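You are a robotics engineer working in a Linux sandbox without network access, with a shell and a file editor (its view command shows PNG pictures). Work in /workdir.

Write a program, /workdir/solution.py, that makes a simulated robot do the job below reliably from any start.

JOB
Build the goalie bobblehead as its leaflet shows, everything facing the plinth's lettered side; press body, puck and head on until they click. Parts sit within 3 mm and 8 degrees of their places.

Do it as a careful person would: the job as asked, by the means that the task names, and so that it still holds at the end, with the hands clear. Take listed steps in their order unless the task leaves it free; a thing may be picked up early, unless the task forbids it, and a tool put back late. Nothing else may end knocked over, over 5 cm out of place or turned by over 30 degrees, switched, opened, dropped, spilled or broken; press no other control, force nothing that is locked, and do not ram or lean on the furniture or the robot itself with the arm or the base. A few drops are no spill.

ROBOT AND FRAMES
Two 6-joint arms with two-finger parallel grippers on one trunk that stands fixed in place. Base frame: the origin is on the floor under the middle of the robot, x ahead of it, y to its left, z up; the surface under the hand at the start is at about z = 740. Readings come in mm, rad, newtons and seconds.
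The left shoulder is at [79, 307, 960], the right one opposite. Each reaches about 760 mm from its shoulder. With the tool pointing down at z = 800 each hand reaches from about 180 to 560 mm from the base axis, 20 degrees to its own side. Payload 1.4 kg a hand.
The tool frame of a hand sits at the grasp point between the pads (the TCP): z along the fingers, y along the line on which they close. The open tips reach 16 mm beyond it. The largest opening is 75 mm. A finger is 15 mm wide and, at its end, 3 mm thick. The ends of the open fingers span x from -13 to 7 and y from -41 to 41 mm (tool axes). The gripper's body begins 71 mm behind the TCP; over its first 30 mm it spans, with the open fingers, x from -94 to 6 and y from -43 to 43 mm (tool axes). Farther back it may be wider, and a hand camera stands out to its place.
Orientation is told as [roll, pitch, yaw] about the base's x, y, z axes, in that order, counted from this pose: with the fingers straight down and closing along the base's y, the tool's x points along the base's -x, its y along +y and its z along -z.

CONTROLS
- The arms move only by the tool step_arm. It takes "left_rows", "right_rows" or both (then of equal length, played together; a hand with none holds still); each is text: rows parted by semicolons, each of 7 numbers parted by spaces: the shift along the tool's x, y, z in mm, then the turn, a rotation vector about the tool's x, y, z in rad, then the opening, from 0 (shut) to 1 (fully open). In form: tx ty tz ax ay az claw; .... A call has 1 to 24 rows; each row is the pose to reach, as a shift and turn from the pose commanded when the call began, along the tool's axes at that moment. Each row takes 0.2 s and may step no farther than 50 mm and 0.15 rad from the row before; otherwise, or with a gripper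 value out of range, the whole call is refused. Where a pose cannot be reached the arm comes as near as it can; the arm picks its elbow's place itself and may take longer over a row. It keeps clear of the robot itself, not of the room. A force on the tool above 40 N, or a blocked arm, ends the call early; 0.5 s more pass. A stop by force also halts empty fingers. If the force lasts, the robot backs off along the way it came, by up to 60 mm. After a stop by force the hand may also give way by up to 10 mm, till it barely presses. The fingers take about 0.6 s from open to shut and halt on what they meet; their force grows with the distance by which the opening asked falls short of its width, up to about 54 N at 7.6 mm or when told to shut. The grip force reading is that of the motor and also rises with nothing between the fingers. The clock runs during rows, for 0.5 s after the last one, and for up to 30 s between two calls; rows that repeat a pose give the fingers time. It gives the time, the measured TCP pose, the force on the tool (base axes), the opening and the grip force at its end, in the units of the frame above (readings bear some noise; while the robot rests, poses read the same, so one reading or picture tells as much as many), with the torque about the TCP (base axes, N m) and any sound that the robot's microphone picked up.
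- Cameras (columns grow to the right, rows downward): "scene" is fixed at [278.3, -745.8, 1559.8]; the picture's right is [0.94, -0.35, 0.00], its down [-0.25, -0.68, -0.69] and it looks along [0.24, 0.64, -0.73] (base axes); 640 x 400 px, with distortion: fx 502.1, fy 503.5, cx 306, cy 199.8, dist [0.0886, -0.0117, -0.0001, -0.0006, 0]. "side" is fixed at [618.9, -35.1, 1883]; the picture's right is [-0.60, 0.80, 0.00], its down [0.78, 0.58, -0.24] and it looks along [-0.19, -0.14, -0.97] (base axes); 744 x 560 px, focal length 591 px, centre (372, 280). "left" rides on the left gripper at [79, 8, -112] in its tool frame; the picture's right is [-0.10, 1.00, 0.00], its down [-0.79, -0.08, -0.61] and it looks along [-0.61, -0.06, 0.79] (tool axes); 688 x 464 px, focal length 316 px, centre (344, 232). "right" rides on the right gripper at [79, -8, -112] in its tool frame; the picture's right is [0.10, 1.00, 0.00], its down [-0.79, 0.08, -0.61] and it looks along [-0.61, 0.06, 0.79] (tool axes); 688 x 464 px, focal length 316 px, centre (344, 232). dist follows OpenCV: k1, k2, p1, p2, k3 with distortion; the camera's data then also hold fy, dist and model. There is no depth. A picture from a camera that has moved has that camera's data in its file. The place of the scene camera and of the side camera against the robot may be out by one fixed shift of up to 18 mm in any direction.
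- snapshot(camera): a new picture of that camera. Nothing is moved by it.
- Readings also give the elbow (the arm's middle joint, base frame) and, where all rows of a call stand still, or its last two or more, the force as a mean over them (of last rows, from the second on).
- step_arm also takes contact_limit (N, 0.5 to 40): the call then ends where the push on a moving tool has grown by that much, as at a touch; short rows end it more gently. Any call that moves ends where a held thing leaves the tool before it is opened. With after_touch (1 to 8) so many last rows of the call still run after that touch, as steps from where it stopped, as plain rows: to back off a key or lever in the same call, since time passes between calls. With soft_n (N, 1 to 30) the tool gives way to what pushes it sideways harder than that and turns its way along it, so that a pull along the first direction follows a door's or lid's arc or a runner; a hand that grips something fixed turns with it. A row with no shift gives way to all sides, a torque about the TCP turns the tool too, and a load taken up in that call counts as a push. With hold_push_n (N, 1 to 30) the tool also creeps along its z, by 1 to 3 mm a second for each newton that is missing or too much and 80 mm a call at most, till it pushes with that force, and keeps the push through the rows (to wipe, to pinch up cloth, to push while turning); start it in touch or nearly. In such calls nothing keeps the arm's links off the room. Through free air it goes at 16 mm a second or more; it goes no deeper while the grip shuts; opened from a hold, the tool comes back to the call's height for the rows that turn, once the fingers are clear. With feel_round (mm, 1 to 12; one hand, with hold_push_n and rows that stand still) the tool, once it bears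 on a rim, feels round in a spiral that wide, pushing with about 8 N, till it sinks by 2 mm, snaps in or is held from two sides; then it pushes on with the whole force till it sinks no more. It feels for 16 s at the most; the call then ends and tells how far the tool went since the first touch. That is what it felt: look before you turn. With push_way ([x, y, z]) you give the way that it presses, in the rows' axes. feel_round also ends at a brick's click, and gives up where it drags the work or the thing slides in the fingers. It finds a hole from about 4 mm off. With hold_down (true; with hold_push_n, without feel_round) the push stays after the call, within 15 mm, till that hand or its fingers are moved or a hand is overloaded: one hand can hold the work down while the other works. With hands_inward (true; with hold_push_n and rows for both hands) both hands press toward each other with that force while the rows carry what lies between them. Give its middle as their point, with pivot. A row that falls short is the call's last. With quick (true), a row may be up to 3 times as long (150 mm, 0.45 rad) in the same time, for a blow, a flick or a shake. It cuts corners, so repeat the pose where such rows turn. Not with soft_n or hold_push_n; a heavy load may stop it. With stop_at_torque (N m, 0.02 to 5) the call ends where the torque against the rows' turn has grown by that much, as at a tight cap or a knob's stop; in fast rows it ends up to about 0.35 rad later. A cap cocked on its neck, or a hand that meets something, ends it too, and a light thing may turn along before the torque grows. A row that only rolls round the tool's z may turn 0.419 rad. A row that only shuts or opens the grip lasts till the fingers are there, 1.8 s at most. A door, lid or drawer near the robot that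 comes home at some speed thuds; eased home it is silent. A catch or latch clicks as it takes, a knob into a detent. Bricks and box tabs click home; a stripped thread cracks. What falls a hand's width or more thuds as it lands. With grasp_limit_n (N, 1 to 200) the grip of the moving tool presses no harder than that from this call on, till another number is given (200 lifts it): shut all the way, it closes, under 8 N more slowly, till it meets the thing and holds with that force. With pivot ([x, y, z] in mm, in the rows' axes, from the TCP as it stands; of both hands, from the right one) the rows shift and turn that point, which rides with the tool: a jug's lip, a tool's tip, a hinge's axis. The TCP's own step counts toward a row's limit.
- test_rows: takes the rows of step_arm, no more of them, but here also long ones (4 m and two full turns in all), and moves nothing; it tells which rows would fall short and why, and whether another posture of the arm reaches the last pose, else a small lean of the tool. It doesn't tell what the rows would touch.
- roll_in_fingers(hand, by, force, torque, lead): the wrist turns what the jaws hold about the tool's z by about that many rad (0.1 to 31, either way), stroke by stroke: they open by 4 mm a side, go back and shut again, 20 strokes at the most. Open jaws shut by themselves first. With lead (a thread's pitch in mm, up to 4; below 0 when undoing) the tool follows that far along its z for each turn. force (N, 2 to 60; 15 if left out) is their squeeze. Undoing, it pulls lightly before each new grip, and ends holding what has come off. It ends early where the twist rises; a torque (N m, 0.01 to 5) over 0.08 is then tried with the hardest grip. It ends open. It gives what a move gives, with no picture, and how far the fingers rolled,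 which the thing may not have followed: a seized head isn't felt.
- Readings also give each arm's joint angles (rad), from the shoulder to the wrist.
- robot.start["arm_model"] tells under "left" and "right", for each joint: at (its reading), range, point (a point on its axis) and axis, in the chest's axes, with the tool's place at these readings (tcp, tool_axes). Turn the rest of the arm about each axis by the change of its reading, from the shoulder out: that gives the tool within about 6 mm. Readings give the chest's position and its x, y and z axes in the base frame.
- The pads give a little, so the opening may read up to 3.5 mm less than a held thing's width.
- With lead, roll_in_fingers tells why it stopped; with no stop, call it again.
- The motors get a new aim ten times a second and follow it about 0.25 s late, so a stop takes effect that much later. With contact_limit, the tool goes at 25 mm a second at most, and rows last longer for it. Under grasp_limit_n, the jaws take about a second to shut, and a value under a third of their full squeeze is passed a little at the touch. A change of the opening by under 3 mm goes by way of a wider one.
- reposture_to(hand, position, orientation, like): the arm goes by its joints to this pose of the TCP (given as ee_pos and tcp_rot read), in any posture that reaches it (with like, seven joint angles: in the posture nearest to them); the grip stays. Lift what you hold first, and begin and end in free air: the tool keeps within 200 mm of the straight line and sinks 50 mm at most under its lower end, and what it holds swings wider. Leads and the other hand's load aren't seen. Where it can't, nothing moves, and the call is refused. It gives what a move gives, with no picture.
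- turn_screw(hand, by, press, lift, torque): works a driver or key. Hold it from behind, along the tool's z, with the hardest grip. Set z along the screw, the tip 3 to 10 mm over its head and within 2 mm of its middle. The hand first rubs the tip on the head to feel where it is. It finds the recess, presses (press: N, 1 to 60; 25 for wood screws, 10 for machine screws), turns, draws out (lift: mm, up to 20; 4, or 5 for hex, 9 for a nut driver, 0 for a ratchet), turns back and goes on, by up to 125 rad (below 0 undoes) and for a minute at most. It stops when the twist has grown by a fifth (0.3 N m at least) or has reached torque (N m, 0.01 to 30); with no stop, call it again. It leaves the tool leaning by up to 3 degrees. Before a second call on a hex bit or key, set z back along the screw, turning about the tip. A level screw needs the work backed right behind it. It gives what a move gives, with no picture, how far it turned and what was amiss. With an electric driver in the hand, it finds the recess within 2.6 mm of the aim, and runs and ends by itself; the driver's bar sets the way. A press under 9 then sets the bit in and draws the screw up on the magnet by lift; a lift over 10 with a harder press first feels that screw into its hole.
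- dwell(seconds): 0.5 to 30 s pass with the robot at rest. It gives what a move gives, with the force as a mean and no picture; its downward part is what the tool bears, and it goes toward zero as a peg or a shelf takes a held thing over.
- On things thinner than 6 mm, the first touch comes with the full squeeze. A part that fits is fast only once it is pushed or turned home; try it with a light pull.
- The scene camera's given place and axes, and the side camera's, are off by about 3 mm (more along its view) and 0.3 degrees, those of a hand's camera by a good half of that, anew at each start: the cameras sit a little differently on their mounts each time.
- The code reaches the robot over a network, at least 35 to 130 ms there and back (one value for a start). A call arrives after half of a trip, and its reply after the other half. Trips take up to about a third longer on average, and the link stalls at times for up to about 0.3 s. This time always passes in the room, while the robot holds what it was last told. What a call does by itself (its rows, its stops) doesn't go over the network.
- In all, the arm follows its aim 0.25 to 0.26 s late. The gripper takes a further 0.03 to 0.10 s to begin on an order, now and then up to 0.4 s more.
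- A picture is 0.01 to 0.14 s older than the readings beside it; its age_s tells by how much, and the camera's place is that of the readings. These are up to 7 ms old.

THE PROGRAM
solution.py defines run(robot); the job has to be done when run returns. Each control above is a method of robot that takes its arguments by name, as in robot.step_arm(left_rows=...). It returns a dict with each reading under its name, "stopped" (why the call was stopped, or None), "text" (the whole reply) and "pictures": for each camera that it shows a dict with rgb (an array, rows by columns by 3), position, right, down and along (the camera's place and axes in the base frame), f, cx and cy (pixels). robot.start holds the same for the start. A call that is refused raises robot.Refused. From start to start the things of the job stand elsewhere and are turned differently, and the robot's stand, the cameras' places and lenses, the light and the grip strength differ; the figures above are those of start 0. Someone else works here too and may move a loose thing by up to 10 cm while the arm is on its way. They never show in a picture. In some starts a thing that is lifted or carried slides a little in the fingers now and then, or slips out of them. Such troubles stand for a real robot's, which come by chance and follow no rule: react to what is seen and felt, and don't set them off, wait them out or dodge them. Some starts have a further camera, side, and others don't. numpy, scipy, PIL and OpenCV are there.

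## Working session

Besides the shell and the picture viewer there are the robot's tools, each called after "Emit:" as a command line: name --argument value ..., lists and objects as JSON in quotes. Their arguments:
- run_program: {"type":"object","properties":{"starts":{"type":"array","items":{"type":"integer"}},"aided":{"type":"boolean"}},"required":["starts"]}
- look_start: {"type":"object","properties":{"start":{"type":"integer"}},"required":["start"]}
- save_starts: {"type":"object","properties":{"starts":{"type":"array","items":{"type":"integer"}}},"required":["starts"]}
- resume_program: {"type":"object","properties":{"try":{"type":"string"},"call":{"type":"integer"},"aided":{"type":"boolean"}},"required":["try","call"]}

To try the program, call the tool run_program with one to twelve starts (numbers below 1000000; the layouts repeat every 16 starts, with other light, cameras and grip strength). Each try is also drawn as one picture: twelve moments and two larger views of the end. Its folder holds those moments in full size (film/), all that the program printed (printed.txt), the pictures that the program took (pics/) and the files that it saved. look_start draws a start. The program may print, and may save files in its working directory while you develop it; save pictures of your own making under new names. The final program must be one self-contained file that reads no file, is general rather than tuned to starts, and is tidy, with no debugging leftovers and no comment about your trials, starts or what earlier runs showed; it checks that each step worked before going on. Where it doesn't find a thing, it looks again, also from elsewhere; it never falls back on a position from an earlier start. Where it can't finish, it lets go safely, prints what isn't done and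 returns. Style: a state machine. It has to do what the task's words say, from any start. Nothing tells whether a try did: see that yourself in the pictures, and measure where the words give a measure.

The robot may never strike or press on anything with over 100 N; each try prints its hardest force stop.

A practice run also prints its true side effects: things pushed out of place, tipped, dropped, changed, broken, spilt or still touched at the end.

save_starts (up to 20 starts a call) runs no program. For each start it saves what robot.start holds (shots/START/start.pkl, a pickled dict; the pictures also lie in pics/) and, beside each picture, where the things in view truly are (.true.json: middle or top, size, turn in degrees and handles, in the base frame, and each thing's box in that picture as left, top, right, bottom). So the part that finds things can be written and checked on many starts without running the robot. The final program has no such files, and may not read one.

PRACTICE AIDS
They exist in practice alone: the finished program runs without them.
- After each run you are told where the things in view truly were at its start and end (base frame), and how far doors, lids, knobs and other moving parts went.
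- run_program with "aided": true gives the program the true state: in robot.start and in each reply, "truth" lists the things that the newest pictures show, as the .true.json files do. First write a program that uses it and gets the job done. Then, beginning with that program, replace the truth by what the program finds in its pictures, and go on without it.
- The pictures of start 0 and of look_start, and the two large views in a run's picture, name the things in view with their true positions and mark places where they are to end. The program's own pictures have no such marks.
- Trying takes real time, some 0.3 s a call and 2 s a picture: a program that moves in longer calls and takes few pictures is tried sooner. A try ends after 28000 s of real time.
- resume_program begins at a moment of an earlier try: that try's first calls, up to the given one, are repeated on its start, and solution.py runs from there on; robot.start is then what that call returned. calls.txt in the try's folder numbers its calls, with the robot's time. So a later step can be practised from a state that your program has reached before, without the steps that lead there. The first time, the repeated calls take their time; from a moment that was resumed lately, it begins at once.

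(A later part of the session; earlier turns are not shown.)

```bash
cd /workdir && cat src/g_arm.py src/h_room.py src/i_plan.py src/j_sight.py
```

```text
# ---------------------------------------------------------------- driving an arm

class Arm:
    """Drives one arm. Its joints are soft and stick, so a command leads each moving joint by its lag."""
    LAG = np.array([0.007, 0.024, 0.013, 0.018, 0.015, 0.015])
    PLAY = np.array([3.3, 1.6, 0.2, 0.5, 1.1, 1.4]) / 1000
    YIELD = np.array([13, 13.2, 13.3, 72, 82, 62]) / 1e6    # rad for each N mm

    def __init__(self, robot, side):
        model, chest = robot.start['arm_model'][side], np.array(robot.start['chest position'], float)
        self.robot, self.side, self.opening = robot, side, WIDEST
        self.foot = shift(*(chest + np.array(model['point'][0]) * [1, 1, 0]))
        self.command = LINKAGE.inverse(inv(self.foot) @ pose(chest + model['tcp'], np.transpose(model['tool_axes'])))
        self.q, self.play, self.lag = self.command, np.zeros(6), np.array([-self.LAG, self.LAG])
        self.heard, self.listener = '', lambda: None
        self.read(robot.start)

    def read(self, reply):
        roll, pitch, yaw = reply[self.side + '_tcp_rot']
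        tool = shift(*reply[self.side + '_ee_pos']) @ turn('z', yaw) @ turn('y', pitch) @ turn('x', roll) @ FINGERS_DOWN
        before, self.q = self.q, LINKAGE.inverse(inv(self.foot) @ tool)
        self.reply, self.width = reply, reply[self.side + '_width']
        far = np.abs(self.q - before) > 0.03
        self.play = np.where(far, self.q - self.command, self.play + before - self.q).clip(-self.PLAY, self.PLAY)
        self.heard += reply['text']
        self.listener()

    @property
    def joints(self):
        """The readings, less the gears' play and with the give under the hand's weight."""
        return self.q + self.play + LINKAGE.sag(self.q)

    def send(self, commands, **options):
        """Plays joint commands, one to a row; a step that is too long for a row is split."""
        path = [self.command]
        for q in commands:
            step = untwist(inv(LINKAGE.forward(path[-1])) @ LINKAGE.forward(q))
            rows = int(max(np.linalg.norm(step[:3]) / 42, np.linalg.norm(step[3:]) / 0.13)) + 1
            path += list(np.linspace(path[-1], q, rows + 1)[1:])
        for i in range(1, len(path), 24):
            steps = inv(LINKAGE.forward(self.command)) @ LINKAGE.forward(path[i:i + 24])
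            rows = ';'.join(' '.join(f'{v:.5f}' for v in (*untwist(T), self.opening / WIDEST)) for T in steps)
            reply = self.robot.step_arm(**{self.side + '_rows': rows}, **options)
            self.command = path[i:i + 24][-1]
            self.read(reply)
            if reply['stopped']:
                self.regain()
                raise Trouble(f'the {self.side} arm was stopped: {reply["stopped"]}')

    def regain(self):
        """After a stop the commanded pose is unknown; this sets it to where the arm stands."""
        self.command = self.q
        position, orientation = (self.reply[self.side + key] for key in ('_ee_pos', '_tcp_rot'))
        with contextlib.suppress(self.robot.Refused):
            self.read(self.robot.reposture_to(hand=self.side, position=position, orientation=orientation))

    def drive(self, rows, lead):
        """Passes through postures, a row each, and learns the lags from where the joints come to rest."""
        commands, start = [], self.q
        for a, b in zip([start, *rows], rows):
            lead = np.clip(lead + 10 * (b - a), *self.lag)
            commands.append(b + lead)
        self.send(commands + commands[-1:] * 2)
        short = rows[-1] - self.q
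        if np.linalg.norm(LINKAGE.jacobian(self.q)[:3] @ short) > 13:
            self.relax()
            raise Trouble(f'the {self.side} hand is held up')
        stuck = np.abs(self.q - start) < 0.0004
        for lag, sign in zip(self.lag, (-1, 1)):
            lag += np.where(lead == lag, 0.6 * short + 0.002 * sign * stuck, 0).clip(-0.02, 0.02)
            lag[:] = sign * np.clip(sign * lag, 0.1 * self.LAG, 2.2 * self.LAG)

    def follow(self, way, pace):
        """Goes along a line of postures, easing in and out, at up to `pace` mm a row."""
        way = np.array([self.q, *way])
        T = LINKAGE.forward(way)
        turns = Rotation.from_matrix((inv(T[:-1]) @ T[1:])[:, :3, :3]).magnitude()
        gone = np.r_[0, np.cumsum(np.maximum(np.linalg.norm(np.diff(T[:, :3, 3], axis=0), axis=1), 300 * turns))]
        t = np.linspace(0, 1, int(1.7 * gone[-1] / pace) + 3)[1:]
        t = gone[-1] * (t - 0.7 * np.sin(2 * np.pi * t) / (2 * np.pi))
        self.drive(np.transpose([np.interp(t, gone, q) for q in way.T]), np.clip(self.command - self.q, *self.lag) / 2)

    def nudge(self, step):
        """Turns some joints a little; the others are unloaded, so that their friction holds them."""
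        self.drive([self.q + step], np.select([step < 0, step > 0], list(self.lag), self.lag.mean(0)))

    def relax(self):
        neutral = self.q + self.lag.mean(0)
        self.send([(self.command + neutral) / 2, neutral, neutral])

    def fingers(self, opening):
        if opening != self.opening:
            self.opening = opening
            self.send([self.q + self.lag.mean(0)] * 4)


# ---------------------------------------------------------------- keeping clear of things

PARK = {side: np.array([0.6 * sign, -0.35, 1.9, 1.2, 0, 0]) for side, sign in SIDES.items()}
OTHER = {'left': 'right', 'right': 'left'}
STAND = Shape(box(GREY, (0, 0, 860), (152, 425, 32)) + rod(GREY, (-30, 0, 890), (-30, 0, 1600), 40))


class Ground:
    """Where the table was seen bare. What hides it elsewhere is taken for an obstacle.

    Among the parts and near the robot such an obstacle is taken to be low; farther off it may be
    the leaflet, so there it rises steeply from its edge.
    """
    CELL, CORNER, CELLS = 10.0, np.array([0.0, -1000.0, TABLE]), (110, 200, 50)

    def __init__(self, belief, views):
        self.cells = self.CORNER + self.CELL * np.moveaxis(np.indices((*self.CELLS[:2], 1))[..., 0], 0, -1)
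        bare = np.zeros(self.CELLS[:2], bool)
        for view, camera in views:
            uv = view.project(apply(inv(camera), self.cells))
            bare |= view.shows(uv) & (sample(blur(view.odds[..., -1], 1.2), uv) > 0.5)
        bare = ndimage.binary_erosion(ndimage.binary_closing(bare))
        scene = belief.scene('world', belief.things())
        for shape, T in scene:
            bare |= shape.distance(apply(inv(T), self.cells)) < 45 + 0.5 * shape.high[2]
        corners = np.vstack([apply(T, shape.corners) for shape, T in scene])[:, :2]
        ring = 300 * turn('z', np.arange(16) * np.pi / 8)[:, :2, 0]
        near = np.vstack([corners] + [belief.pose(side + ' foot')[:2, 3] + ring for side in SIDES])
        self.inside = Delaunay(near).find_simplex(self.cells[..., :2]) >= 0
        slope = 2.7 * self.CELL * ndimage.distance_transform_edt(~bare & ~self.inside)
        self.height = np.where(bare, -1, np.where(self.inside, 55, np.clip(slope, 55, 280)))
        self.height[self.cells[..., 0] < 170] = -1
        self.free = self.CELL * ndimage.distance_transform_edt(self.CELL * np.arange(self.CELLS[2]) > self.height[..., None])

    def distance(self, points):
        cells = np.moveaxis((points - self.CORNER) / self.CELL, -1, 0)
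        return ndimage.map_coordinates(self.free, cells, order=1, mode='nearest')

    def spots(self, scene):
        """Places on the table with room around them to set a part down."""
        spots = self.cells[::4, ::4][self.inside[::4, ::4]]
        room = np.min([self.distance(spots)] + [shape.distance(apply(inv(T), spots)) for shape, T in scene], axis=0)
        return spots[(room > 62) & (spots[:, 0] > 280)]


def cargo_spheres(shape, T):
    """Spheres that fill a part's bounding box."""
    counts = np.ceil((shape.high - shape.low) / 16).astype(int)
    cell = (shape.high - shape.low) / counts
    centres = apply(T, shape.low + cell * (np.array(list(np.ndindex(*counts))) + 0.5))
    return np.c_[centres, np.full(len(centres), 0.4 * np.linalg.norm(cell))]


class Room:
    """All that one arm has to keep clear of."""
    LEVERS = np.array([500, 500, 400, 250, 200, 100])

    def __init__(self, belief, ground, side, ignored=(), parked=False):
        self.belief, self.ground, self.side = belief, ground, side
        self.scene = belief.scene('world', [name for name in belief.things() if name not in ignored])
        centres, radii = belief.spheres(OTHER[side], (PARK if parked else belief.joints)[OTHER[side]], hand_spheres(WIDEST))
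        self.other = centres[radii > 12], radii[radii > 12] + 20

    def clearance(self, q, hand):
        """The least gap at each posture; parts of the hand count as bigger the farther they are from its tips."""
        hand = hand + np.c_[0 * hand[:, :3], 0.04 * np.linalg.norm(hand[:, :3], axis=1)]
        centres, radii = self.belief.spheres(self.side, q, hand)
        gaps = [centres[..., 2] - TABLE - radii, STAND.distance(centres, radii)]
        gaps += [shape.distance(apply(inv(T), centres), radii) for shape, T in self.scene]
        if self.ground:
            gaps.append(self.ground.distance(centres) - radii)
        big = centres[:, radii > 12]
        apart = (cdist(big.reshape(-1, 3), self.other[0]) - self.other[1]).min(1).reshape(len(big), -1)
        return np.minimum(np.min(gaps, axis=(0, 2)), (apart - radii[radii > 12]).min(1))

    def sight(self, hands, target):
        """How far the camera's line of sight to a point keeps from the things, for each pose of the hand."""
        eyes = (hands @ self.belief.local[self.side + ' camera'])[..., None, :3, 3]
        line = target + np.linspace(0.2, 0.9, 20)[:, None] * (eyes - target)
        return np.min([shape.distance(apply(inv(T), line)).min(-1) for shape, T in self.scene], axis=0)

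    def route(self, start, goal, hand):
        """Postures from start to goal, by way of raised ones where that keeps clearer."""
        ends = self.clearance(np.array([start, goal]), hand)

        def raised(q):
            T = LINKAGE.forward(q)
            inward = -unit(T[:3, 3] * [1, 1, 0])
            Q = LINKAGE.inverse(np.array([shift(*(UP * up + inward * back)) @ T
                                          for up in (0, 50, 110, 180) for back in (0, 60, 140)][1:]))
            return [q, *Q[LINKAGE.margin(Q) > 0.02], np.r_[q[0], PARK[self.side][1:]]]

        def length(a, b):
            return np.linalg.norm((b - a) * self.LEVERS)

        def cost(a, b, least):
            q = np.linspace(a, b, int(length(a, b) / 18) + 2)
            gap, low = self.clearance(q, hand), np.clip(1 - (apply(LINKAGE.forward(q), hand[:, :3])[..., 2].min(1) + foot) / 150, 0, 1)
            return length(a, b) * np.mean(1 + np.maximum(0, 35 - gap) ** 2 / 60 + 8 * low) + 1e5 * max(0, least - gap.min())

        least, foot = np.minimum(ends - 2, 8), self.belief.pose(self.side + ' foot')[2, 3] - TABLE
        firsts = [(cost(start, a, least[0]), a) for a in raised(start)]
        lasts = [(cost(b, goal, least[1]), b) for b in raised(goal)]
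        best, way = 2e4, None
        for (first, a), (last, b) in sorted(itertools.product(firsts, lasts),
                                            key=lambda pair: pair[0][0] + pair[1][0] + length(pair[0][1], pair[1][1])):
            if first + last + length(a, b) >= best:
                break
            total = first + last + cost(a, b, least.min())
            if total < best:
                best, way = total, [*np.linspace(start, a, 8)[1:], *np.linspace(a, b, 16)[1:], *np.linspace(b, goal, 8)[1:]]
        if way is None:
            raise Trouble(f'the {self.side} arm finds no clear way')
        return way


# ---------------------------------------------------------------- choosing grips

# A hold: the point between the pads, the lean of the closing line, the sides to come from, the spot of
# the pads that meets the point, the width there, the opening before and after, and its drawback.
Hold = namedtuple('Hold', 'centre lean spins pad width opening cost')
Grip = namedtuple('Grip', 'hand width opening way gate cost')
Leg = namedtuple('Leg', 'part side grip start seat cost swept')
ROUND = np.arange(24) * np.pi / 12
PITCHES = (0.1, 0.25, 0.4, 0.55, 0.7, 0.85, 1.0, 1.1, 1.2, 1.28, 1.35, 1.42)
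HOLDS = {
    'backdrop': [Hold((0, 0, z), 0, (0, np.pi), (-2, 0, 3), 72, WIDEST, cost) for z, cost in ((50, 0), (65, 0.5), (80, 1.5))]
    + [Hold((0, 0, 84), 0, (0,), (2, 0, 11), 72, WIDEST, 4)],
    'body': [Hold((0, -2, 66), 0, (0, np.pi), (-2, 0, 6), 58.6, WIDEST, 0),
             Hold((0, 0, 81), 0, (0, np.pi), (-2, 0, 6), 48.8, WIDEST, 1)],
    'stick': [Hold((-15 - (z - 12) * np.tan(SHAFT_LEAN), 0, z), -SHAFT_LEAN, (0, np.pi), (0, 0, 10), width, 26, cost)
              for z, width, cost in ((34, 9.8, 0), (54, 6, 0.5), (72, 6, 1.5))],
    'puck': [Hold((0, 0, 7), 0, (0,), (3.5, 0, 13.5), 18, 32, 0)],
    'head': [Hold((0, 1, 43), 0, [spin], (-2, 0, 4), 47 + 6 * np.sin(spin) ** 2, WIDEST, 0) for spin in ROUND]}


@functools.lru_cache(None)
def grips(name):
    """The grips on a part. Each comes in along `way`; its fingers are clear of the part `gate` mm before."""
    shape, found = SHAPES[name], []
    for hold in HOLDS[name]:
        for spin, pitch in itertools.product(hold.spins, PITCHES):
            facing = shift(*hold.centre) @ turn('y', hold.lean) @ turn('z', np.pi / 2 + spin)
            hand = facing @ turn('y', -pitch) @ FINGERS_DOWN @ shift(*-np.array(hold.pad))
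            way = facing[:3, 0] if name == 'backdrop' else hand[:3, 2]
            spheres = hand_spheres(hold.opening)
            centres, radii = apply(hand, spheres[:, :3]), spheres[:, 3]
            passing = centres - np.arange(0, 90, 4.0)[:, None, None] * way
            gap = shape.distance(passing, radii).min(1)
            if gap.min() > min(4, (hold.opening - hold.width) / 2 - 0.6):
                gate = 4.0 * np.flatnonzero(gap < (hold.opening - hold.width) / 2 + 3).max(initial=3) + 6
                found.append(Grip(hand, hold.width, hold.opening, way, gate, hold.cost + 6 * (pitch - 0.45) ** 2))
    return found


def backed(grip, distance):
    return shift(*(-distance * grip.way)) @ grip.hand


def strain(q):
    """How much worse than an easy one each posture is; infinite where it is out of reach."""
    margin = LINKAGE.margin(q)
    return np.where(margin > 0.07, 30 * np.maximum(0, 0.35 - margin) ** 2 + 0.5 * q[..., 4] ** 2
                    + 2 * np.maximum(0, 1.2 - q[..., 2]) ** 2, np.inf)


def plan_leg(belief, ground, name, ignored=(), vacate=None):
    """The first leg of the cheapest way to a part's seat; between legs the part stands on the table.

    With `vacate`, spheres that another way sweeps, the first leg ends on the table and clear of them.
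    """
    seat, spins = SEATS[name], turn('z', ROUND if name == 'puck' else ROUND[:1])
    starts, goals = belief.pose(name) @ spins, belief.pose('plinth') @ seat.pose @ spins
    if seat.base != 'plinth':
        goals = goals @ SEATS[seat.base].pose
    rooms = {side: Room(belief, ground, side, [name, *ignored], parked=True) for side in SIDES}
    spots = ground.spots(rooms['left'].scene)[:0 if name in IN_REST else None]
    if vacate is not None:
        low = vacate[vacate[:, 2] - vacate[:, 3] < TABLE + SHAPES[name].high[2] + 25]
        spots = spots[(cdist(spots[:, :2], low[:, :2]) - low[:, 3]).min(1, initial=99) > 55]
    poses = np.concatenate([starts, goals, stand(spots[:, :1], spots[:, 1:2], heading(goals[0]) + ROUND[::2]).reshape(-1, 4, 4)])
    ends = np.arange(len(starts), len(starts) + len(goals))
    options = list(itertools.product(SIDES, grips(name)))
    cost = np.transpose([grip.cost / 2 + strain(belief.posture(side, poses @ grip.hand)) for side, grip in options])
    cost[ends] *= 2
    postures = {}
    for _ in range(2000):
        total, path = cheapest(cost, len(starts), ends, vacate is None)
        if total == np.inf:
            break
        if all(pair in postures for pair in path):
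            (start, k), (end, _) = path[:2]
            swept = [belief.spheres(options[k][0], postures[i, k], hand_spheres(options[k][1].opening)) for i, k in path]
            swept = np.vstack([np.c_[centres.reshape(-1, 3), np.tile(radii, len(centres))] for centres, radii in swept])
            goal = seat._replace(pose=seat.pose @ spins[end - ends[0]]) if end in ends else Seat('world', poses[end], 0, False)
            return Leg(name, *options[k], poses[start], goal, total, swept)
        for i, k in set(path) - set(postures):
            side, grip = options[k]
            hands = [poses[i] @ backed(grip, d) for d in np.linspace(0, grip.gate + 25, 4)]
            q = postures[i, k] = belief.posture(side, np.array(hands + [shift(z=z) @ hands[0] for z in (15, 35)]))
            gap = rooms[side].clearance(q, hand_spheres(grip.opening)).min()
            sight = rooms[side].sight(hands[0], poses[i][:3, 3] + 12 * UP)
            cost[i, k] += max(0, 14 - gap) ** 2 / 25 + max(0, 4 - gap) ** 2 + 5 * np.clip(8 - sight, 0, 8)
            if gap < 0 or LINKAGE.margin(q).min() < 0.04:
                cost[i, k] = np.inf
    return None


def cheapest(cost, starts, ends, direct):
    """The best chain of up to three legs in a table of costs (poses by grips), as pairs of pose and grip."""
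    poses, options = (np.arange(n) for n in cost.shape)
    reached, trail, best = np.where(poses < starts, 0, np.inf), [], (np.inf, [])
    for legs in range(3):
        origin = (reached[:, None] + cost).argmin(0)
        held = reached[origin] + cost[origin, options] + 12
        if held.min() >= best[0]:
            break
        choice = (held + cost).argmin(1)
        reached = held[choice] + cost[poses, choice]
        trail.append((origin, choice))
        end, path = ends[reached[ends].argmin()], []
        total = reached[end] if legs or direct else np.inf
        for origin, choice in trail[::-1]:
            path = [(origin[choice[end]], choice[end]), (end, choice[end])] + path
            end = path[0][0]
        best = min(best, (total, path))
        reached[:ends[-1] + 1] = np.inf
    return best


def in_the_way(belief, ground, leg, name, movable):
    """The movable part that spoils the way of another, if any, and the room that this way needs."""
    ideal = plan_leg(belief, ground, name, movable) if movable else None
    if not ideal or (leg and leg.cost < ideal.cost + 4):
        return None, None
    gaps = [shape.distance(apply(inv(T), ideal.swept[:, :3]), ideal.swept[:, 3]).min() for shape, T in belief.scene('world', movable)]
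    return movable[np.argmin(gaps)], ideal.swept


# ---------------------------------------------------------------- finding things

# A first sieve: circles (height, radius) about a thing's upright axis and the paints that should show on them.
BARE = -1
PROBES = {'plinth': [(16, 8, [GLOSS]), (14, 26, [GLOSS]), (9, 78, [BARE])],
          'rest': [(45, 14, [PURPLE]), (87, 2, [GREEN]), (40, 75, [BARE])],
          'body': [(76, 7, [PURPLE, WHITE]), (80, 12, [PURPLE, GREEN]), (28, 8, [WHITE, GREEN, GREY]), (40, 52, [BARE])],
          'head': [(48, 10, [PURPLE]), (32, 18, [PURPLE, WHITE]), (32, 52, [BARE])],
          'puck': [(5, 3, [BLACK]), (5, 17, [BARE]), (5, 26, [BARE])]}
Sight = namedtuple('Sight', 'side joints view')
Finding = namedtuple('Finding', 'score belief')


def sieve(view, camera, name):
    """The likeliest places on the table for a thing, by the colours in a picture: (promise, x, y)."""
    cells = np.stack(np.meshgrid(np.arange(170, 860, 5.0), np.arange(-800, 650, 5.0), TABLE), -1)[:, :, 0]
    promise = np.min([np.linalg.norm(cells[..., :2] - [60, 300 * sign], axis=-1) for sign in SIDES.values()], axis=0) < 800
    for height, radius, paints in PROBES[name]:
        centre = apply(inv(camera), cells + height * UP)
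        odds = blur(view.odds[..., paints].sum(-1).clip(0, 1) * view.clear, 0.7)
        reach = radius * view.f / centre[..., 2:].clip(50)
        circle = [sample(odds, view.project(centre) + reach * way) for way in turn('z', ROUND[::2])[:, :2, 0]]
        promise = promise * np.mean(circle, axis=0) * view.shows(view.project(centre))
    peaks = (promise == ndimage.maximum_filter(promise, 13)) & (promise > 0.02)
    return sorted(zip(promise[peaks], *cells[peaks][:, :2].T), reverse=True)[:3]


def seek(belief, view, camera, name, rounds=2):
    """Searches for a thing with all that sits on it. Returns how well it shows, and the belief so guided."""
    family = belief.family(name)
    others = belief.scene(camera, [other for other in belief.things() if other not in family])
    for _ in range(rounds):
        group = belief.scene(camera, family)
        score, T = Finder(view, group, belief.spread(name, camera), others).search(group)
        belief = belief.told(name, camera, T, doubt(2, 2, 0.03, 0.03))
    return score, belief


def fit(prior, guess, view, camera, name):
    """Fits a thing with all that sits on it. Returns how well it then shows, and the belief."""
    shown = prior.family(name)
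    everything = shown + [other for other in prior.things() if other not in shown]

    def outlines(trial):
        scene = trial.scene(camera, everything)
        edges = {member: outline(view, scene, i) for i, member in enumerate(shown)}
        if 'backdrop' in edges:
            edges['backdrop'] = with_net(view, scene, shown.index('backdrop'), edges['backdrop'])
        return edges

    fitted, share = prior.fitted(view, camera, outlines, guess, (2.5, 2, 1.5, 1, 1))
    before, after = (sum(len(edges.uv) for edges in outlines(each).values()) for each in (prior, fitted))
    return Finding((seek(fitted, view, camera, name, 1)[0] + share) / 2 * min(1, 1.3 * after / (before + 1)), fitted)


def best(findings):
    return max(findings, key=lambda finding: finding.score)


def find_again(belief, view, camera, name):
    """Fits a thing where it is expected, and also as if it had been shifted or had slid; takes the better."""
    parent, jolted, pivot = belief.parent[name], belief.moved(), np.eye(4)
    if parent in SIDES:
        jolt, pivot = doubt(3, 3, 0.12, 0.12), shift(*inv(belief.local[name])[:3, 3])
    else:
        jolt = doubt(12, 0, 0, 0.2) if parent == 'world' else doubt(1, 2, 0.08, 0.03)
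    jolted.loosen(name, jolt * [1, 1, 1, 1, 1, name != 'puck'], pivot)
    steady = fit(belief, seek(belief, view, camera, name)[1], view, camera, name)
    guess, findings = seek(jolted, view, camera, name)[1], [steady._replace(score=steady.score + 0.04)]
    for lean in (0, -0.07, 0.07, -0.14, 0.14) if name == 'backdrop' else (0,):
        change = np.zeros(len(belief.P))
        change[belief.block[name]] = adjoint(pivot)[:, 3] * lean
        findings.append(fit(jolted, guess.moved(change), view, camera, name))
    return best(findings)


def recognise(belief, view, camera, name, poses, across):
    """Tries a loose thing at each of these poses, give or take `across`, and returns the best finding."""
    pivot = shift(x=IN_REST['backdrop'].pose[0, 3] * (name == 'rest'))
    trials = []
    for T in poses:
        prior = belief.moved()
        prior.put(name, 'world', T, doubt(across, 0, 0, 0))
        prior.loosen(name, doubt(0, 0, 0, 0.2 * (name != 'puck')), pivot)
        trials.append((*seek(prior, view, camera, name, 1), prior))
    findings = []
    for _, guess, prior in sorted(trials, key=lambda trial: -trial[0])[:4]:
        prior.put(name, 'world', guess.pose(name), doubt(30, 0, 0, 0.3 * (name != 'puck')))
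        guess = prior.told(name, camera, guess.pose(name, camera), doubt(3, 3, 0.05, 0.1))
        findings.append(fit(prior, seek(guess, view, camera, name, 1)[1], view, camera, name))
    return best(findings)


def turned(name, x, y):
    """Poses of a thing at a place on the table, facing all ways."""
    yaws = ROUND[:1] if name == 'puck' else np.arange(16) * np.pi / 8
    return stand(x, y, yaws) @ shift(x=-IN_REST['backdrop'].pose[0, 3] * (name == 'rest'))
```

```bash
cd /workdir && cat src/k_skills.py src/l_job.py; cat dev/hooks.py dev/aided.py dev/lib2.py dev/dry.py; cat log.sh; ls runs shots
```

```text
# ---------------------------------------------------------------- moving by sight

SUBSETS = np.array(list(itertools.product((0.0, 1.0), repeat=6)))[1:]
LANDING_NOISE = np.array([3.0, 3.0, 2.5, 5.0, 2.5, 2.5]) / 1000


class Skills:
    """The robot's senses and motions, all by way of one belief."""

    def __init__(self, robot):
        self.robot, self.ground, self.tint = robot, None, dict.fromkeys(SIDES)
        self.arms = {side: Arm(robot, side) for side in SIDES}
        self.belief = Belief(self.arms)
        for arm in self.arms.values():
            arm.listener = lambda arm=arm: self.belief.arm_moved(arm.side, arm.joints)
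            arm.listener()

    def held(self, arm):
        return [name for name in self.belief.things() if self.belief.parent[name] == arm.side]

    def calibrate(self, arm):
        """Learns how a camera sits on its hand from the fingers in its picture."""
        camera, view = arm.side + ' camera', View(self.robot.snapshot(camera=arm.side)['pictures'][arm.side])
        self.belief, _ = self.belief.fitted(
            view, camera, lambda trial: {arm.side: finger_outline(view, trial.pose(arm.side, camera), arm.width)},
            self.belief, (9, 8, 6, 4, 3, 2, 1.5, 1, 1))

    def picture(self, arm):
        view = View(self.robot.snapshot(camera=arm.side)['pictures'][arm.side], self.tint[arm.side])
        view.hide_hand(self.belief.local[arm.side + ' camera'], arm.width)
        return view

    def look(self, arm, *names):
        """Updates the belief from a new picture of these things and of what they sit on."""
        view = self.picture(arm)
        for name in dict.fromkeys(each for name in names if name in SHAPES for each in (self.belief.root(name), name)):
            score, belief = find_again(self.belief, view, arm.side + ' camera', name)
            if score < 0.42:
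                raise Trouble(f'the {name} is not seen where it was')
            self.belief = belief
        return view

    def travel(self, arm, goal):
        """Takes an arm to a posture by a way that is clear, with the other arm out of the way."""
        if goal is not PARK[arm.side]:
            self.park(self.arms[OTHER[arm.side]])
        held = self.held(arm)
        hand = np.vstack([hand_spheres(arm.width)] + [cargo_spheres(*thing) for thing in self.belief.scene(arm.side, held)])
        arm.follow(Room(self.belief, self.ground, arm.side, held).route(arm.q, goal, hand), 40)

    def park(self, arm):
        if np.abs(arm.q - PARK[arm.side]).max() > 0.1:
            self.travel(arm, PARK[arm.side])

    def approach(self, name):
        """Brings a free hand's camera near a thing. Returns that arm."""
        middle = apply(self.belief.pose(name), SHAPES[name].middle)
        azimuth, pitch = (a.ravel() for a in np.meshgrid(ROUND, np.arange(0.2, 1.2, 0.15)))
        hands = shift(*middle) @ turn('z', azimuth) @ turn('y', -pitch) @ FINGERS_DOWN @ shift(-10, 0, -125)
        options = []
        for side, arm in self.arms.items():
            q = self.belief.posture(side, hands)
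            gap = Room(self.belief, self.ground, side, self.held(arm), parked=True).clearance(q, hand_spheres(WIDEST))
            free = Room(self.belief, self.ground, side, [name, *self.held(arm)]).sight(hands, middle)
            cost = (strain(q) + 4 * (pitch - 0.6) ** 2 + np.maximum(0, 45 - gap) ** 2 / 60 + np.maximum(0, 25 - free) / 5
                    + 6 * len(self.held(arm)) + (np.abs(arm.q - PARK[side]).max() < 0.1))
            options.append((cost.min(), side, q[cost.argmin()]))
        cost, side, q = min(options)
        if cost > 40:
            raise Trouble(f'no camera gets near the {name}')
        self.travel(self.arms[side], q)
        return self.arms[side]

    def slide(self, arm, hand, pace=12):
        """Takes the hand to a pose along a straight line."""
        start = self.belief.pose(arm.side)
        step = untwist(inv(start) @ hand)
        way = self.belief.posture(arm.side, np.array([start @ twist(t * step) for t in np.linspace(0, 1, 9)]))
        if LINKAGE.margin(way).min() < -0.01:
            raise Trouble(f'the {arm.side} hand cannot reach its goal')
        arm.follow(way[1:] - np.linspace(way[0] - arm.q, 0, 9)[1:], pace)

    def miss(self, arm, point, goal):
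        """The motion, in its own axes, that takes a frame that rides with the hand to its goal."""
        return untwist(inv(self.belief.pose(arm.side) @ point) @ goal)

    def steer(self, arm, point, goal, scale):
        """Nudges such a frame till its scaled miss is under 1, each time by the few joints that promise most.

        Returns whether it was there from the first.
        """
        for nudges in range(12):
            miss = scale @ self.miss(arm, point, goal)
            if np.abs(miss).max() < 1 + 0.07 * nudges:
                break
            J = scale @ adjoint(inv(point)) @ LINKAGE.jacobian(arm.q)
            steps = np.linalg.pinv(J * SUBSETS[:, None]) @ miss * SUBSETS
            left = ((steps @ J.T - miss) ** 2).sum(1) + 0.5 * SUBSETS @ ((J * LANDING_NOISE) ** 2).sum(0).clip(0, 6)
            step = steps[left.argmin()]
            arm.nudge(step + np.where(step != 0, arm.play + np.sign(step) * arm.PLAY, 0))
        return nudges == 0

    def lower(self, arm, point, distance):
        """Lowers a frame that rides with the hand by the shoulder alone, that far or till it rests on something."""
        start, command = self.belief.pose(arm.side) @ point, arm.q + arm.lag.mean(0)
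        lever = -start[2, :3] @ (adjoint(inv(point)) @ LINKAGE.jacobian(arm.q))[:3, 1]
        command[1] = arm.q[1] + arm.lag[1, 1]
        while True:
            left = (self.belief.pose(arm.side) @ point - start)[2, 3] + distance
            if left < 1 or (command[1] - arm.q[1] - arm.lag[1, 1]) * lever > 3.5:
                return
            command[1] += min(left, 8) / lever
            arm.send([command] * 2)

    def press(self, arm, part, goal, force):
        """Draws a held part toward its goal and pushes it down there with about that force."""
        point = self.belief.local[part]
        J = adjoint(inv(point)) @ LINKAGE.jacobian(arm.q)
        step = np.linalg.solve(J, self.miss(arm, point, goal))
        command = arm.q + step + np.clip(3 * step, *arm.lag) - force * J[2] * arm.YIELD
        arm.send([*np.linspace(arm.command, command, 6)[1:], command])


# ---------------------------------------------------------------- the job

OVERVIEW = np.array([0.0, -0.3, 1.72, 1.48, 0, 0])


def next_aim(misses):
    """The likeliest place of a seat's mouth about the one that is seen, given where the part did not go in."""
    places = np.array(list(itertools.product(np.arange(-3, 3.1, 0.25), repeat=2)))
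    odds = np.exp(-0.5 * ((places / [1.0, 1.4]) ** 2).sum(1))
    for miss in misses:
        odds *= 1 - 0.75 * np.exp(-0.5 * ((places - miss) ** 2).sum(1) / 0.8 ** 2)
    return places[odds.argmax()]


class Job(Skills):
    """The state machine. Each state is a method that does its step, checks it and returns the next state."""

    def __init__(self, robot):
        super().__init__(robot)
        self.todo, self.leg, self.leads = list(SEATS), None, {}
        self.troubles, self.misses = 0, []

    def run(self):
        state = self.start
        while state:
            try:
                state = state()
            except (Trouble, self.robot.Refused) as trouble:
                print(f'{state.__name__}: {trouble}')
                self.troubles += 1
                state = self.recover if self.troubles < 8 else None

    @property
    def arm(self):
        return self.arms[self.leg.side]

    @property
    def holding(self):
        return bool(self.leg and self.held(self.arm))

    def mouth(self, height=0.0):
        """The part's pose when it is that high over the mouth of its seat."""
        seat = self.leg.seat
        return self.belief.pose(seat.base) @ seat.pose @ shift(z=seat.depth + height)

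    def height(self):
        return (inv(self.mouth()) @ self.belief.pose(self.leg.part))[2, 3]

    def start(self):
        for arm in self.arms.values():
            self.park(arm)
            self.calibrate(arm)
        return self.survey

    def survey(self):
        """Looks over the whole table, for the things and for what else stands on it."""
        sights = []
        for side, arm in self.arms.items():
            for azimuth in () if self.held(arm) else (0.45, -0.1, -0.65):
                self.travel(arm, OVERVIEW + [SIDES[side] * azimuth, 0, 0, 0, 0, 0])
                sights.append(Sight(side, arm.joints, self.picture(arm)))
                self.tint[side] = np.median([sight.view.tint for sight in sights if sight.side == side], axis=0)
        self.find_things(sights)
        self.inspect('plinth')
        return self.carry if self.holding else self.choose

    def inspect(self, name):
        """Looks at a thing from near by; one that was only seen from afar is tried facing all ways."""
        root = self.belief.root(name)
        arm = self.approach(name)
        if root not in self.leads:
            return self.look(arm, name)
        place = (self.belief.pose(root) @ inv(turned(root, 0, 0)[0]))[:2, 3]
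        score, belief = recognise(self.belief, self.picture(arm), arm.side + ' camera', root, turned(root, *place), 15)
        if score < 0.42:
            raise Trouble(f'the {root} is not where it seemed to be')
        self.belief = belief
        del self.leads[root]

    def choose(self):
        """Plans the next leg: of the leaflet's next part, or of a later one that stands in its way."""
        if not self.todo:
            return self.finish
        part, self.leg, self.misses = self.todo[0], None, []
        self.inspect(part)
        leg = plan_leg(self.belief, self.ground, part)
        blocker, swept = in_the_way(self.belief, self.ground, leg, part, [n for n in self.todo[1:] if n in ('body', 'head')])
        if blocker:
            self.inspect(blocker)
            leg = plan_leg(self.belief, self.ground, blocker, vacate=swept) or leg
        if not leg:
            raise Trouble(f'no grip brings the {part} to its place')
        self.leg = leg
        if part == 'puck' == leg.part:
            self.belief.put(part, 'world', leg.start, doubt(2, 0, 0, 0))
        return self.reach

    def reach(self):
        arm, grip, part = self.arm, self.leg.grip, self.leg.part
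        arm.fingers(grip.opening)
        self.travel(arm, self.belief.posture(arm.side, self.belief.pose(part) @ backed(grip, grip.gate + 25)))
        self.look(arm, part)
        self.slide(arm, self.belief.pose(part) @ backed(grip, grip.gate))
        scale = np.diag(1 / np.array([2, min(1.2, (grip.opening - grip.width) / 6), 2, 0.02, 0.04, 0.02]))
        self.look(arm, part)
        start = self.belief.pose(part)
        for distance in (grip.gate, 0.6 * grip.gate, 0):
            if distance < grip.gate:
                self.slide(arm, start @ backed(grip, distance), 8)
            self.steer(arm, np.eye(4), start @ backed(grip, distance), scale)
        self.look(arm, part)
        if np.linalg.norm(self.miss(arm, np.eye(4), self.belief.pose(part) @ grip.hand)[:3]) > 12:
            raise Trouble(f'the {part} is not between the fingers')
        return self.grasp

    def gripped(self):
        width = self.leg.grip.width
        return max(width - 7, 2) < self.arm.width < width + 7

    def check_grip(self):
        if not self.gripped():
            raise Trouble(f'the {self.leg.part} is not in the fingers')

    def grasp(self):
        arm, part = self.arm, self.leg.part
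        arm.fingers(0)
        self.check_grip()
        self.belief.attach(part, arm.side)
        self.belief.loosen(part, [0.7, 1.5, 0.7, 0.03, 0.03, 0.03 * (part != 'puck')], inv(self.belief.local[part]))
        self.slide(arm, shift(*35 * self.belief.pose(part)[:3, 2]) @ self.belief.pose(arm.side))
        self.check_grip()
        self.look(arm, part)
        return self.carry

    def carry(self):
        """Brings the part to where the camera sees both it and all of its base."""
        arm, leg = self.arm, self.leg
        back = shift(*(-45 * leg.grip.way * [1, 1, 0] + 35 * UP))
        self.travel(arm, self.belief.posture(arm.side, self.mouth() @ back @ self.belief.pose(arm.side, leg.part)))
        self.check_grip()
        self.look(arm, leg.part, leg.seat.base)
        return self.align

    def align(self):
        """Steers the part to where a turn of the shoulder alone lowers it into its seat."""
        arm, part, seat = self.arm, self.leg.part, self.leg.seat
        self.slide(arm, self.mouth(12) @ self.belief.pose(arm.side, part))
        across = 0.55 if seat.depth else 4.0
        scale = np.diag(1 / doubt(across, 2, 0.035, across / SHAPES[part].high[0]))
        for _ in range(4):
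            self.check_grip()
            self.look(arm, part, seat.base)
            point = self.belief.local[part]
            arc = (adjoint(inv(point)) @ LINKAGE.jacobian(arm.q))[:3, 1]
            scale[:2, 2] = -arc[:2] / arc[2] / across
            if self.steer(arm, point, self.mouth() @ shift(*(4.5 * arc / arc[2] + [*next_aim(self.misses), 0])), scale):
                break
        return self.insert

    def insert(self):
        """Sinks the part by small steps. It presses harder only once it is seen to have gone in."""
        arm, part, seat = self.arm, self.leg.part, self.leg.seat
        arm.heard, force = '', 2
        self.lower(arm, self.belief.local[part], self.height() + 2.5)
        landing = (inv(self.mouth()) @ self.belief.pose(part))[:2, 3]
        for _ in range(16 if seat.depth else 0):
            before = self.height()
            self.press(arm, part, self.mouth(max(before - 3, -seat.depth - 1)), force)
            if 'snap' in arm.heard:
                break
            if before - self.height() < 1:
                self.look(arm, part, seat.base)
                force += 2 if force == 2 else 4
                if force > (4 if self.height() > -1.8 else 24 if seat.clicks else 8 if self.height() > 2 - seat.depth else 0):
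                    break
        seated = 'snap' in arm.heard if seat.clicks else self.height() < -0.6 * seat.depth or not seat.depth
        arm.relax()
        self.check_grip()
        if seated:
            return self.release
        self.misses.append(landing)
        if len(self.misses) == 8:
            raise Trouble(f'the {part} does not go into its seat')
        self.slide(arm, shift(z=12 - self.height()) @ self.belief.pose(arm.side))
        return self.align

    def back_off(self):
        arm, grip = self.arm, self.leg.grip
        arm.fingers(grip.opening)
        self.slide(arm, self.belief.pose(arm.side) @ inv(grip.hand) @ backed(grip, grip.gate + 25))

    def release(self):
        part, seat = self.leg.part, self.leg.seat
        spin = part != 'puck'
        self.belief.put(part, seat.base, seat.pose, doubt(0.7, 0.5, 0.03, 0.03 * spin) if seat.depth else doubt(5, 0, 0, 0.1 * spin))
        self.back_off()
        return self.verify if seat.depth else self.choose

    def verify(self):
        """Measures where the part has come to sit."""
        arm, part, seat = self.arm, self.leg.part, self.leg.seat
        view, camera = self.look(arm, self.belief.root(part)), arm.side + ' camera'
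        self.belief.put(part, seat.base, seat.pose, doubt(1, 2, 0.04, 0.04 * (part != 'puck')))
        score, found = find_again(self.belief, view, camera, part)
        self.belief = found
        off = untwist(inv(seat.pose) @ found.local[part])
        print(f'{part}: {np.linalg.norm(off[:3]):.1f} mm and {np.degrees(np.linalg.norm(off[3:])):.1f} degrees from its place', score, off.round(2))
        self.todo.remove(part)
        return self.choose

    def recover(self):
        """Gets the hand clear of the work after a step that failed, with the part if it still holds it."""
        if self.holding and self.gripped():
            if self.belief.pose(self.leg.part)[2, 3] < self.mouth(25)[2, 3]:
                self.slide(self.arm, shift(z=30) @ self.belief.pose(self.arm.side))
            return self.survey
        if self.holding:
            self.belief.attach(self.leg.part, 'world')
            self.belief.put(self.leg.part, 'world', stand(*self.belief.pose(self.leg.part)[:2, 3], 0), doubt(30, 0, 0, 1))
            if self.arm.width > 2:
                self.lower(self.arm, np.eye(4), 40)
        if self.leg:
            self.back_off()
            self.leg = None
        return self.survey

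    def finish(self):
        for arm in self.arms.values():
            self.park(arm)


def run(robot):
    Job(robot).run()


# ---- development hooks
import pickle, time, traceback, os
np.set_printoptions(linewidth=220, suppress=True, precision=2)
LOG = open('log.txt', 'w'); N = dict(call=0, look=0); TRUTH = {}; SAVED = []
def say(*a): LOG.write('[%d] ' % N['call'] + ' '.join(map(str, a)) + '\n'); LOG.flush()
def mm(v): return np.r_[np.round(v[:3], 1), np.round(np.degrees(v[3:]), 1)]
class Spy:
    def __init__(s, robot): s.r = robot; s.start = robot.start; s.Refused = robot.Refused; s.last = s.job = None; s.note(robot.start)
    def note(s, r):
        for t in r.get('truth') or []:
            o = TRUTH.get(t['name']); TRUTH[t['name']] = t
            if o and truth_poses([t]) and s.job and not (s.job.holding and s.job.leg.part in truth_poses([t])) and (np.abs(np.subtract(o['centre'], t['centre'])).max() > 2 or abs(t['tilt'] - o['tilt']) > 2): say('TRUTH', t['name'], o['centre'], o['yaw'], '->', t['centre'], t['yaw'], 'tilt', t['tilt'], t['foot_top_z'])
    def __getattr__(s, name):
        def call(**k):
            r = getattr(s.r, name)(**k); N['call'] += 1; s.last = {**(s.last or {}), **r}; s.note(r)
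            extra = [l for l in r['text'].splitlines() if not l.startswith(('time', 'left_', 'right_', 'chest')) and l.strip() and 'joints allow' not in l] if name != 'snapshot' else []
            if extra: say('TEXT', *extra)
            return r
        return call
def truth_poses(things):
    W = {}
    for t in things:
        for w, n, off, dy in (('bobblehead plinth','plinth',(0,0),0),('goalie body','body',(0,5.5),0),('bear head','head',(0,2),-90),('backdrop board','backdrop',(0,0),0),('goalie stick','stick',(5.5,0),0),('tiny puck','puck',(0,0),0)):
            if w in t['name']: W[n] = shift(*t['centre'][:2], t['foot_top_z'][0]) @ turn('z', np.radians(t['yaw'] + dy)) @ shift(*off)
    return W
def overlay(view, belief, camera, names, text):
    scene = belief.scene(camera, belief.things()); uv = np.vstack([outline(view, scene, belief.things().index(n)).uv for n in names] + [np.zeros((0, 2))])
    if len(uv) < 2: uv = np.array([[0, 0], view.size], float)
    size = 480; c = (uv.min(0) + uv.max(0)) / 2; s = size / ((uv.max(0) - uv.min(0)).max() + 30); M = np.c_[-np.eye(2) * s, size / 2 + c * s]
    im = cv2.warpAffine((255 * (view.rgb / 255) ** .6).astype(np.uint8), M, (size, size), flags=cv2.INTER_CUBIC)
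    for u in uv @ M[:, :2].T + M[:, 2]: cv2.circle(im, tuple((u * 8).astype(int)), 3, (0, 255, 255), -1, cv2.LINE_AA, 3)
    cv2.putText(im, text, (2, 16), 0, .55, (255, 255, 0)); cv2.imwrite('look%03d.jpg' % N['look'], im[..., ::-1], [1, 90])
_look, _again, _steer, _rec, _drive, _press = Skills.look, find_again, Skills.steer, recognise, Arm.drive, Skills.press; SCORES = []; DRIVES = []
def find_again(b, view, cam, name):
    r = _again(b, view, cam, name); SCORES.append('%s %.2f %s' % (name, r[0], mm(untwist(inv(b.pose(name, cam)) @ r[1].pose(name, cam))))); return r
_pic = Skills.picture
def picture(self, arm): N['view'] = _pic(self, arm); return N['view']
Skills.picture = picture
def recognise(b, view, cam, name, poses, across):
    r = _rec(b, view, cam, name, poses, across); N['look'] += 1; T = r[1].pose(name)
    pickle.dump((vars(b), view.rgb.astype(np.uint8), view.tint, cam.split()[0], 75, [name]), open('look%03d.pkl' % N['look'], 'wb')) if PICKLES else 0
    say('recognise', N['look'], name, '%.2f' % r[0], T[:2, 3].round(), round(np.degrees(heading(T)))); overlay(view, r[1], cam, r[1].family(name), '%d %s %.2f' % (N['look'], name, r[0])); return r
def drive(self, rows, lead):
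    q0, c0, lag = self.q, self.command, self.lag.copy(); _drive(self, rows, lead); DRIVES.append((N['call'], self.side, len(rows), q0, c0, rows[-1], self.command, self.q, lag))
Arm.drive = drive
def press(self, arm, part, goal, force):
    h0 = self.height(); m0 = self.miss(arm, self.belief.local[part], goal); _press(self, arm, part, goal, force)
    say('press', force, 'h %.1f -> %.1f' % (h0, self.height()), -self.miss(arm, self.belief.local[part], goal)[:2].round(1), 'F', np.array(arm.reply[arm.side + '_contact_force']))
Skills.press = press
def print(*a): say('PRINT', *a)
def look(self, arm, *names):
    N['look'] += 1; SCORES.clear(); b0 = self.belief.moved(); cam = arm.side + ' camera'
    try: return _look(self, arm, *names)
    finally:
        view = N['view']; say('look', N['look'], *SCORES)
        pickle.dump((vars(b0), view.rgb.astype(np.uint8), view.tint, arm.side, arm.width, names), open('look%03d.pkl' % N['look'], 'wb')) if PICKLES else 0
        overlay(view, self.belief, cam, [m for n in names if n in SHAPES for m in self.belief.family(self.belief.root(n))], '%d %s' % (N['look'], ' '.join(names)))
Skills.look = look
def steer(self, arm, point, goal, tol):
    m0, c0 = self.miss(arm, point, goal), N['call']; ok = _steer(self, arm, point, goal, tol); ok or N['call'] - c0 < 3 or say('steer', N['call'] - c0, mm(m0), '->', mm(self.miss(arm, point, goal)), '%.1f' % np.abs(tol @ self.miss(arm, point, goal)).max()); return ok
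Skills.steer = steer
def truth_things(self, sights):
    W = truth_poses(TRUTH.values()); b = self.belief; first = not b.things()
    if first: pickle.dump((vars(b), [(s, q, v.rgb.astype(np.uint8), v.tint) for s, q, v in sights]), open('survey.pkl', 'wb'))
    if 'plinth' not in W: W['plinth'] = stand(605, -150, -np.pi / 2)
    for n in ('plinth', 'body', 'head', 'puck'):
        if b.parent.get(n, 'world') == 'world': b.put(n, 'world', W[n], doubt(3, 0, 0, .03 * (n != 'puck'))); self.leads[n] = []
    if first:
        b.put('rest', 'world', W['backdrop'] @ inv(IN_REST['backdrop'].pose), doubt(3, 0, 0, .03)); self.leads['rest'] = []
        for n, T in IN_REST.items(): b.put(n, 'rest', T.pose, doubt(.5, .3, .015, .005))
    views = []
    for side, q, view in sights: c = b.moved(); c.arm_moved(side, q); views.append((view, c.pose(side + ' camera')))
    self.ground = Ground(b, views); cv2.imwrite('ground.png', np.clip(self.ground.height[::-1, ::-1] * .8 + 20 * self.ground.inside[::-1, ::-1], 0, 255).astype(np.uint8))
PICKLES = True
_rel, _low = Job.release, Skills.lower
def release(self):
    leg = self.leg
    if leg.seat.depth:
        b = self.belief; self.look(self.arm, leg.part, leg.seat.base); T = self.belief.pose(leg.part, leg.seat.base); ray = unit(self.belief.pose(self.arm.side + ' camera', leg.part)[:3, 3])
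        say('SEATED', leg.part, mm(untwist(inv(leg.seat.pose) @ T)), 'eye', ray, 'misses', np.round(self.misses, 1).tolist()); self.belief = b
    return _rel(self)
Job.release = release
def lower(self, arm, point, d):
    _low(self, arm, point, d); say('lower', mm(untwist(inv(self.mouth()) @ self.belief.pose(self.leg.part))), 'w=%.1f' % arm.width)
Skills.lower = lower
_fin = Arm.fingers
def fingers(self, opening):
    _fin(self, opening); opening or say('shut', self.width)
Arm.fingers = fingers
def traced(name):
    f = getattr(Job, name)
    def g(self, *a):
        leg = self.leg
        say('==', name, self.todo[:1], 't=%.0f' % (self.robot.last or {'time': 0})['time'], *a, *(('%s %s to %s z%.0f p%.2f c%.0f' % (leg.side, leg.part, leg.seat.base, leg.grip.hand[2, 3], np.arccos(-leg.grip.hand[2, 2]), leg.cost), leg.seat.pose[:2, 3].round()) if name == 'reach' else ('w=%.1f' % self.arm.width,) if leg else ()))
        return f(self, *a)
    g.__name__ = name; setattr(Job, name, g)
def run(robot):
    for n in STATES:
        if hasattr(Job, n): traced(n)
    try: spy = Spy(robot); spy.job = Job(spy); spy.job.run()
    except BaseException: say(traceback.format_exc()); __import__('builtins').print(traceback.format_exc()[-150:])
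    pickle.dump(DRIVES, open('drives.pkl', 'wb'))
STATES = 'start survey choose reach release recover finish give_up'.split()
Job.find_things = truth_things
import sys,pickle,json,glob,os,time
from PIL import Image
for f in sorted(glob.glob('/workdir/src/*.py')): exec(compile(open(f).read(),f,'exec'))
np.set_printoptions(linewidth=200,suppress=True,precision=2)
_s=open('/workdir/dev/lib.py').read(); exec(_s[_s.index('def tile'):_s.index('def coarse')])
def truth_poses(things):
    W={}
    for t in things:
        for w,n,off,dy in(('bobblehead plinth','plinth',(0,0),0),('goalie body','body',(0,5.5),0),('bear head','head',(0,2),-90),('backdrop board','backdrop',(0,0),0),('goalie stick','stick',(5.5,0),0),('tiny puck','puck',(0,0),0)):
            if w in t['name']: W[n]=shift(*t['centre'][:2],t['foot_top_z'][0])@turn('z',np.radians(t['yaw']+dy))@shift(*off)
    return W
def layout(s):
    W=truth_poses([t for f in glob.glob(f'/workdir/shots/{s}/pics/*.true.json') for t in json.load(open(f))['things']])
    W.setdefault('plinth',stand(605,-150,-np.pi/2)); W['rest']=W['backdrop']@inv(IN_REST['backdrop'].pose); return W
class Fake:
    def __init__(s,n): s.start=pickle.load(open(f'/workdir/shots/{n}/start.pkl','rb'))
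def load_look(run,n):
    d=sorted(glob.glob('/workdir/runs/%s*'%run))[-1]; v,rgb,tint,side,w,names=pickle.load(open(d+'/look%03d.pkl'%n,'rb'))
    b=Belief.__new__(Belief); b.__dict__.update(v); view=View(dict(rgb=rgb,f=316.1,cx=344,cy=232),tint); view.hide_hand(b.local[side+' camera'],w); return b,view,side,names
exec(open('/workdir/dev/lib2.py').read())
for s in map(int,sys.argv[1:]):
    W=layout(s); r=Fake(s); arms={k:Arm(r,k) for k in SIDES}; b=Belief(arms)
    for k,sg in SIDES.items(): b.arm_moved(k,PARK[k])
    for n,T in W.items(): b.put(n,'world',T,doubt(1,1,.01,.01))
    class V:
        def project(s,p): return p[...,:2]
        def shows(s,uv):
            p=apply(inv(W['plinth']),np.dstack([uv,0*uv[...,0]])); return (uv[...,0]>220)&~((p[...,1]>125)&(abs(p[...,0])<260))&(p[...,0]>-330)
        odds=np.ones((5,5,3),np.float32)
    g=Ground(b,[(V(),np.eye(4))]); out=[]; t0=time.time()
    todo=list(SEATS)
    for _ in range(14):
        if not todo: break
        n=todo[0]; leg=plan_leg(b,g,n); blk,sw=in_the_way(b,g,leg,n,[m for m in todo[1:] if m in('body','head')])
        if blk: leg=plan_leg(b,g,blk,vacate=sw) or leg
        if not leg: out.append('FAIL '+n); b.put(n,SEATS[n].base,SEATS[n].pose,doubt(1,1,.01,.01)); todo.pop(0); continue
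        H=leg.grip.hand; end=b.pose(leg.seat.base)@leg.seat.pose; q=[b.posture(leg.side,T@H) for T in(leg.start,end)]; fin=leg.seat.base!='world'
        out.append('%s:%s z%.0f p%.2f c%.0f'%(leg.part[:4],leg.side[0],H[2,3],np.arccos(-H[2,2]),leg.cost)+('' if fin else '>(%.0f,%.0f)'%tuple(end[:2,3])))
        b.put(leg.part,leg.seat.base,leg.seat.pose,doubt(1,1,.01,.01))
        if fin: todo.pop(0)
    print(s,'%.0fs'%(time.time()-t0),'|'.join(out),flush=True)
#!/bin/bash
# log.sh [run-glob] : the log of the newest (or given) run
cd /workdir; d=$(ls -d runs/${1:-*}* | tail -1); echo $d; grep -v '^ *[~^]*$' $d/log.txt | sed 's/  */ /g; s/\[ /[/g; s/ \]/]/g' | cut -c1-${2:-230}
runs:
002_start7
003_start7
004_start7
005_start4
006_start14
006_start9
007_start21
007_start23
007_start30
008_start16
008_start31
009_start5
010_start5
011_start5
012_start1
012_start15
012_start2
013_start1
014_start1
014_start2
015_start1
015_start2
015_start5

shots:
0
1
10
11
12
13
14
15
2
3
4
5
6
7
8
9
```

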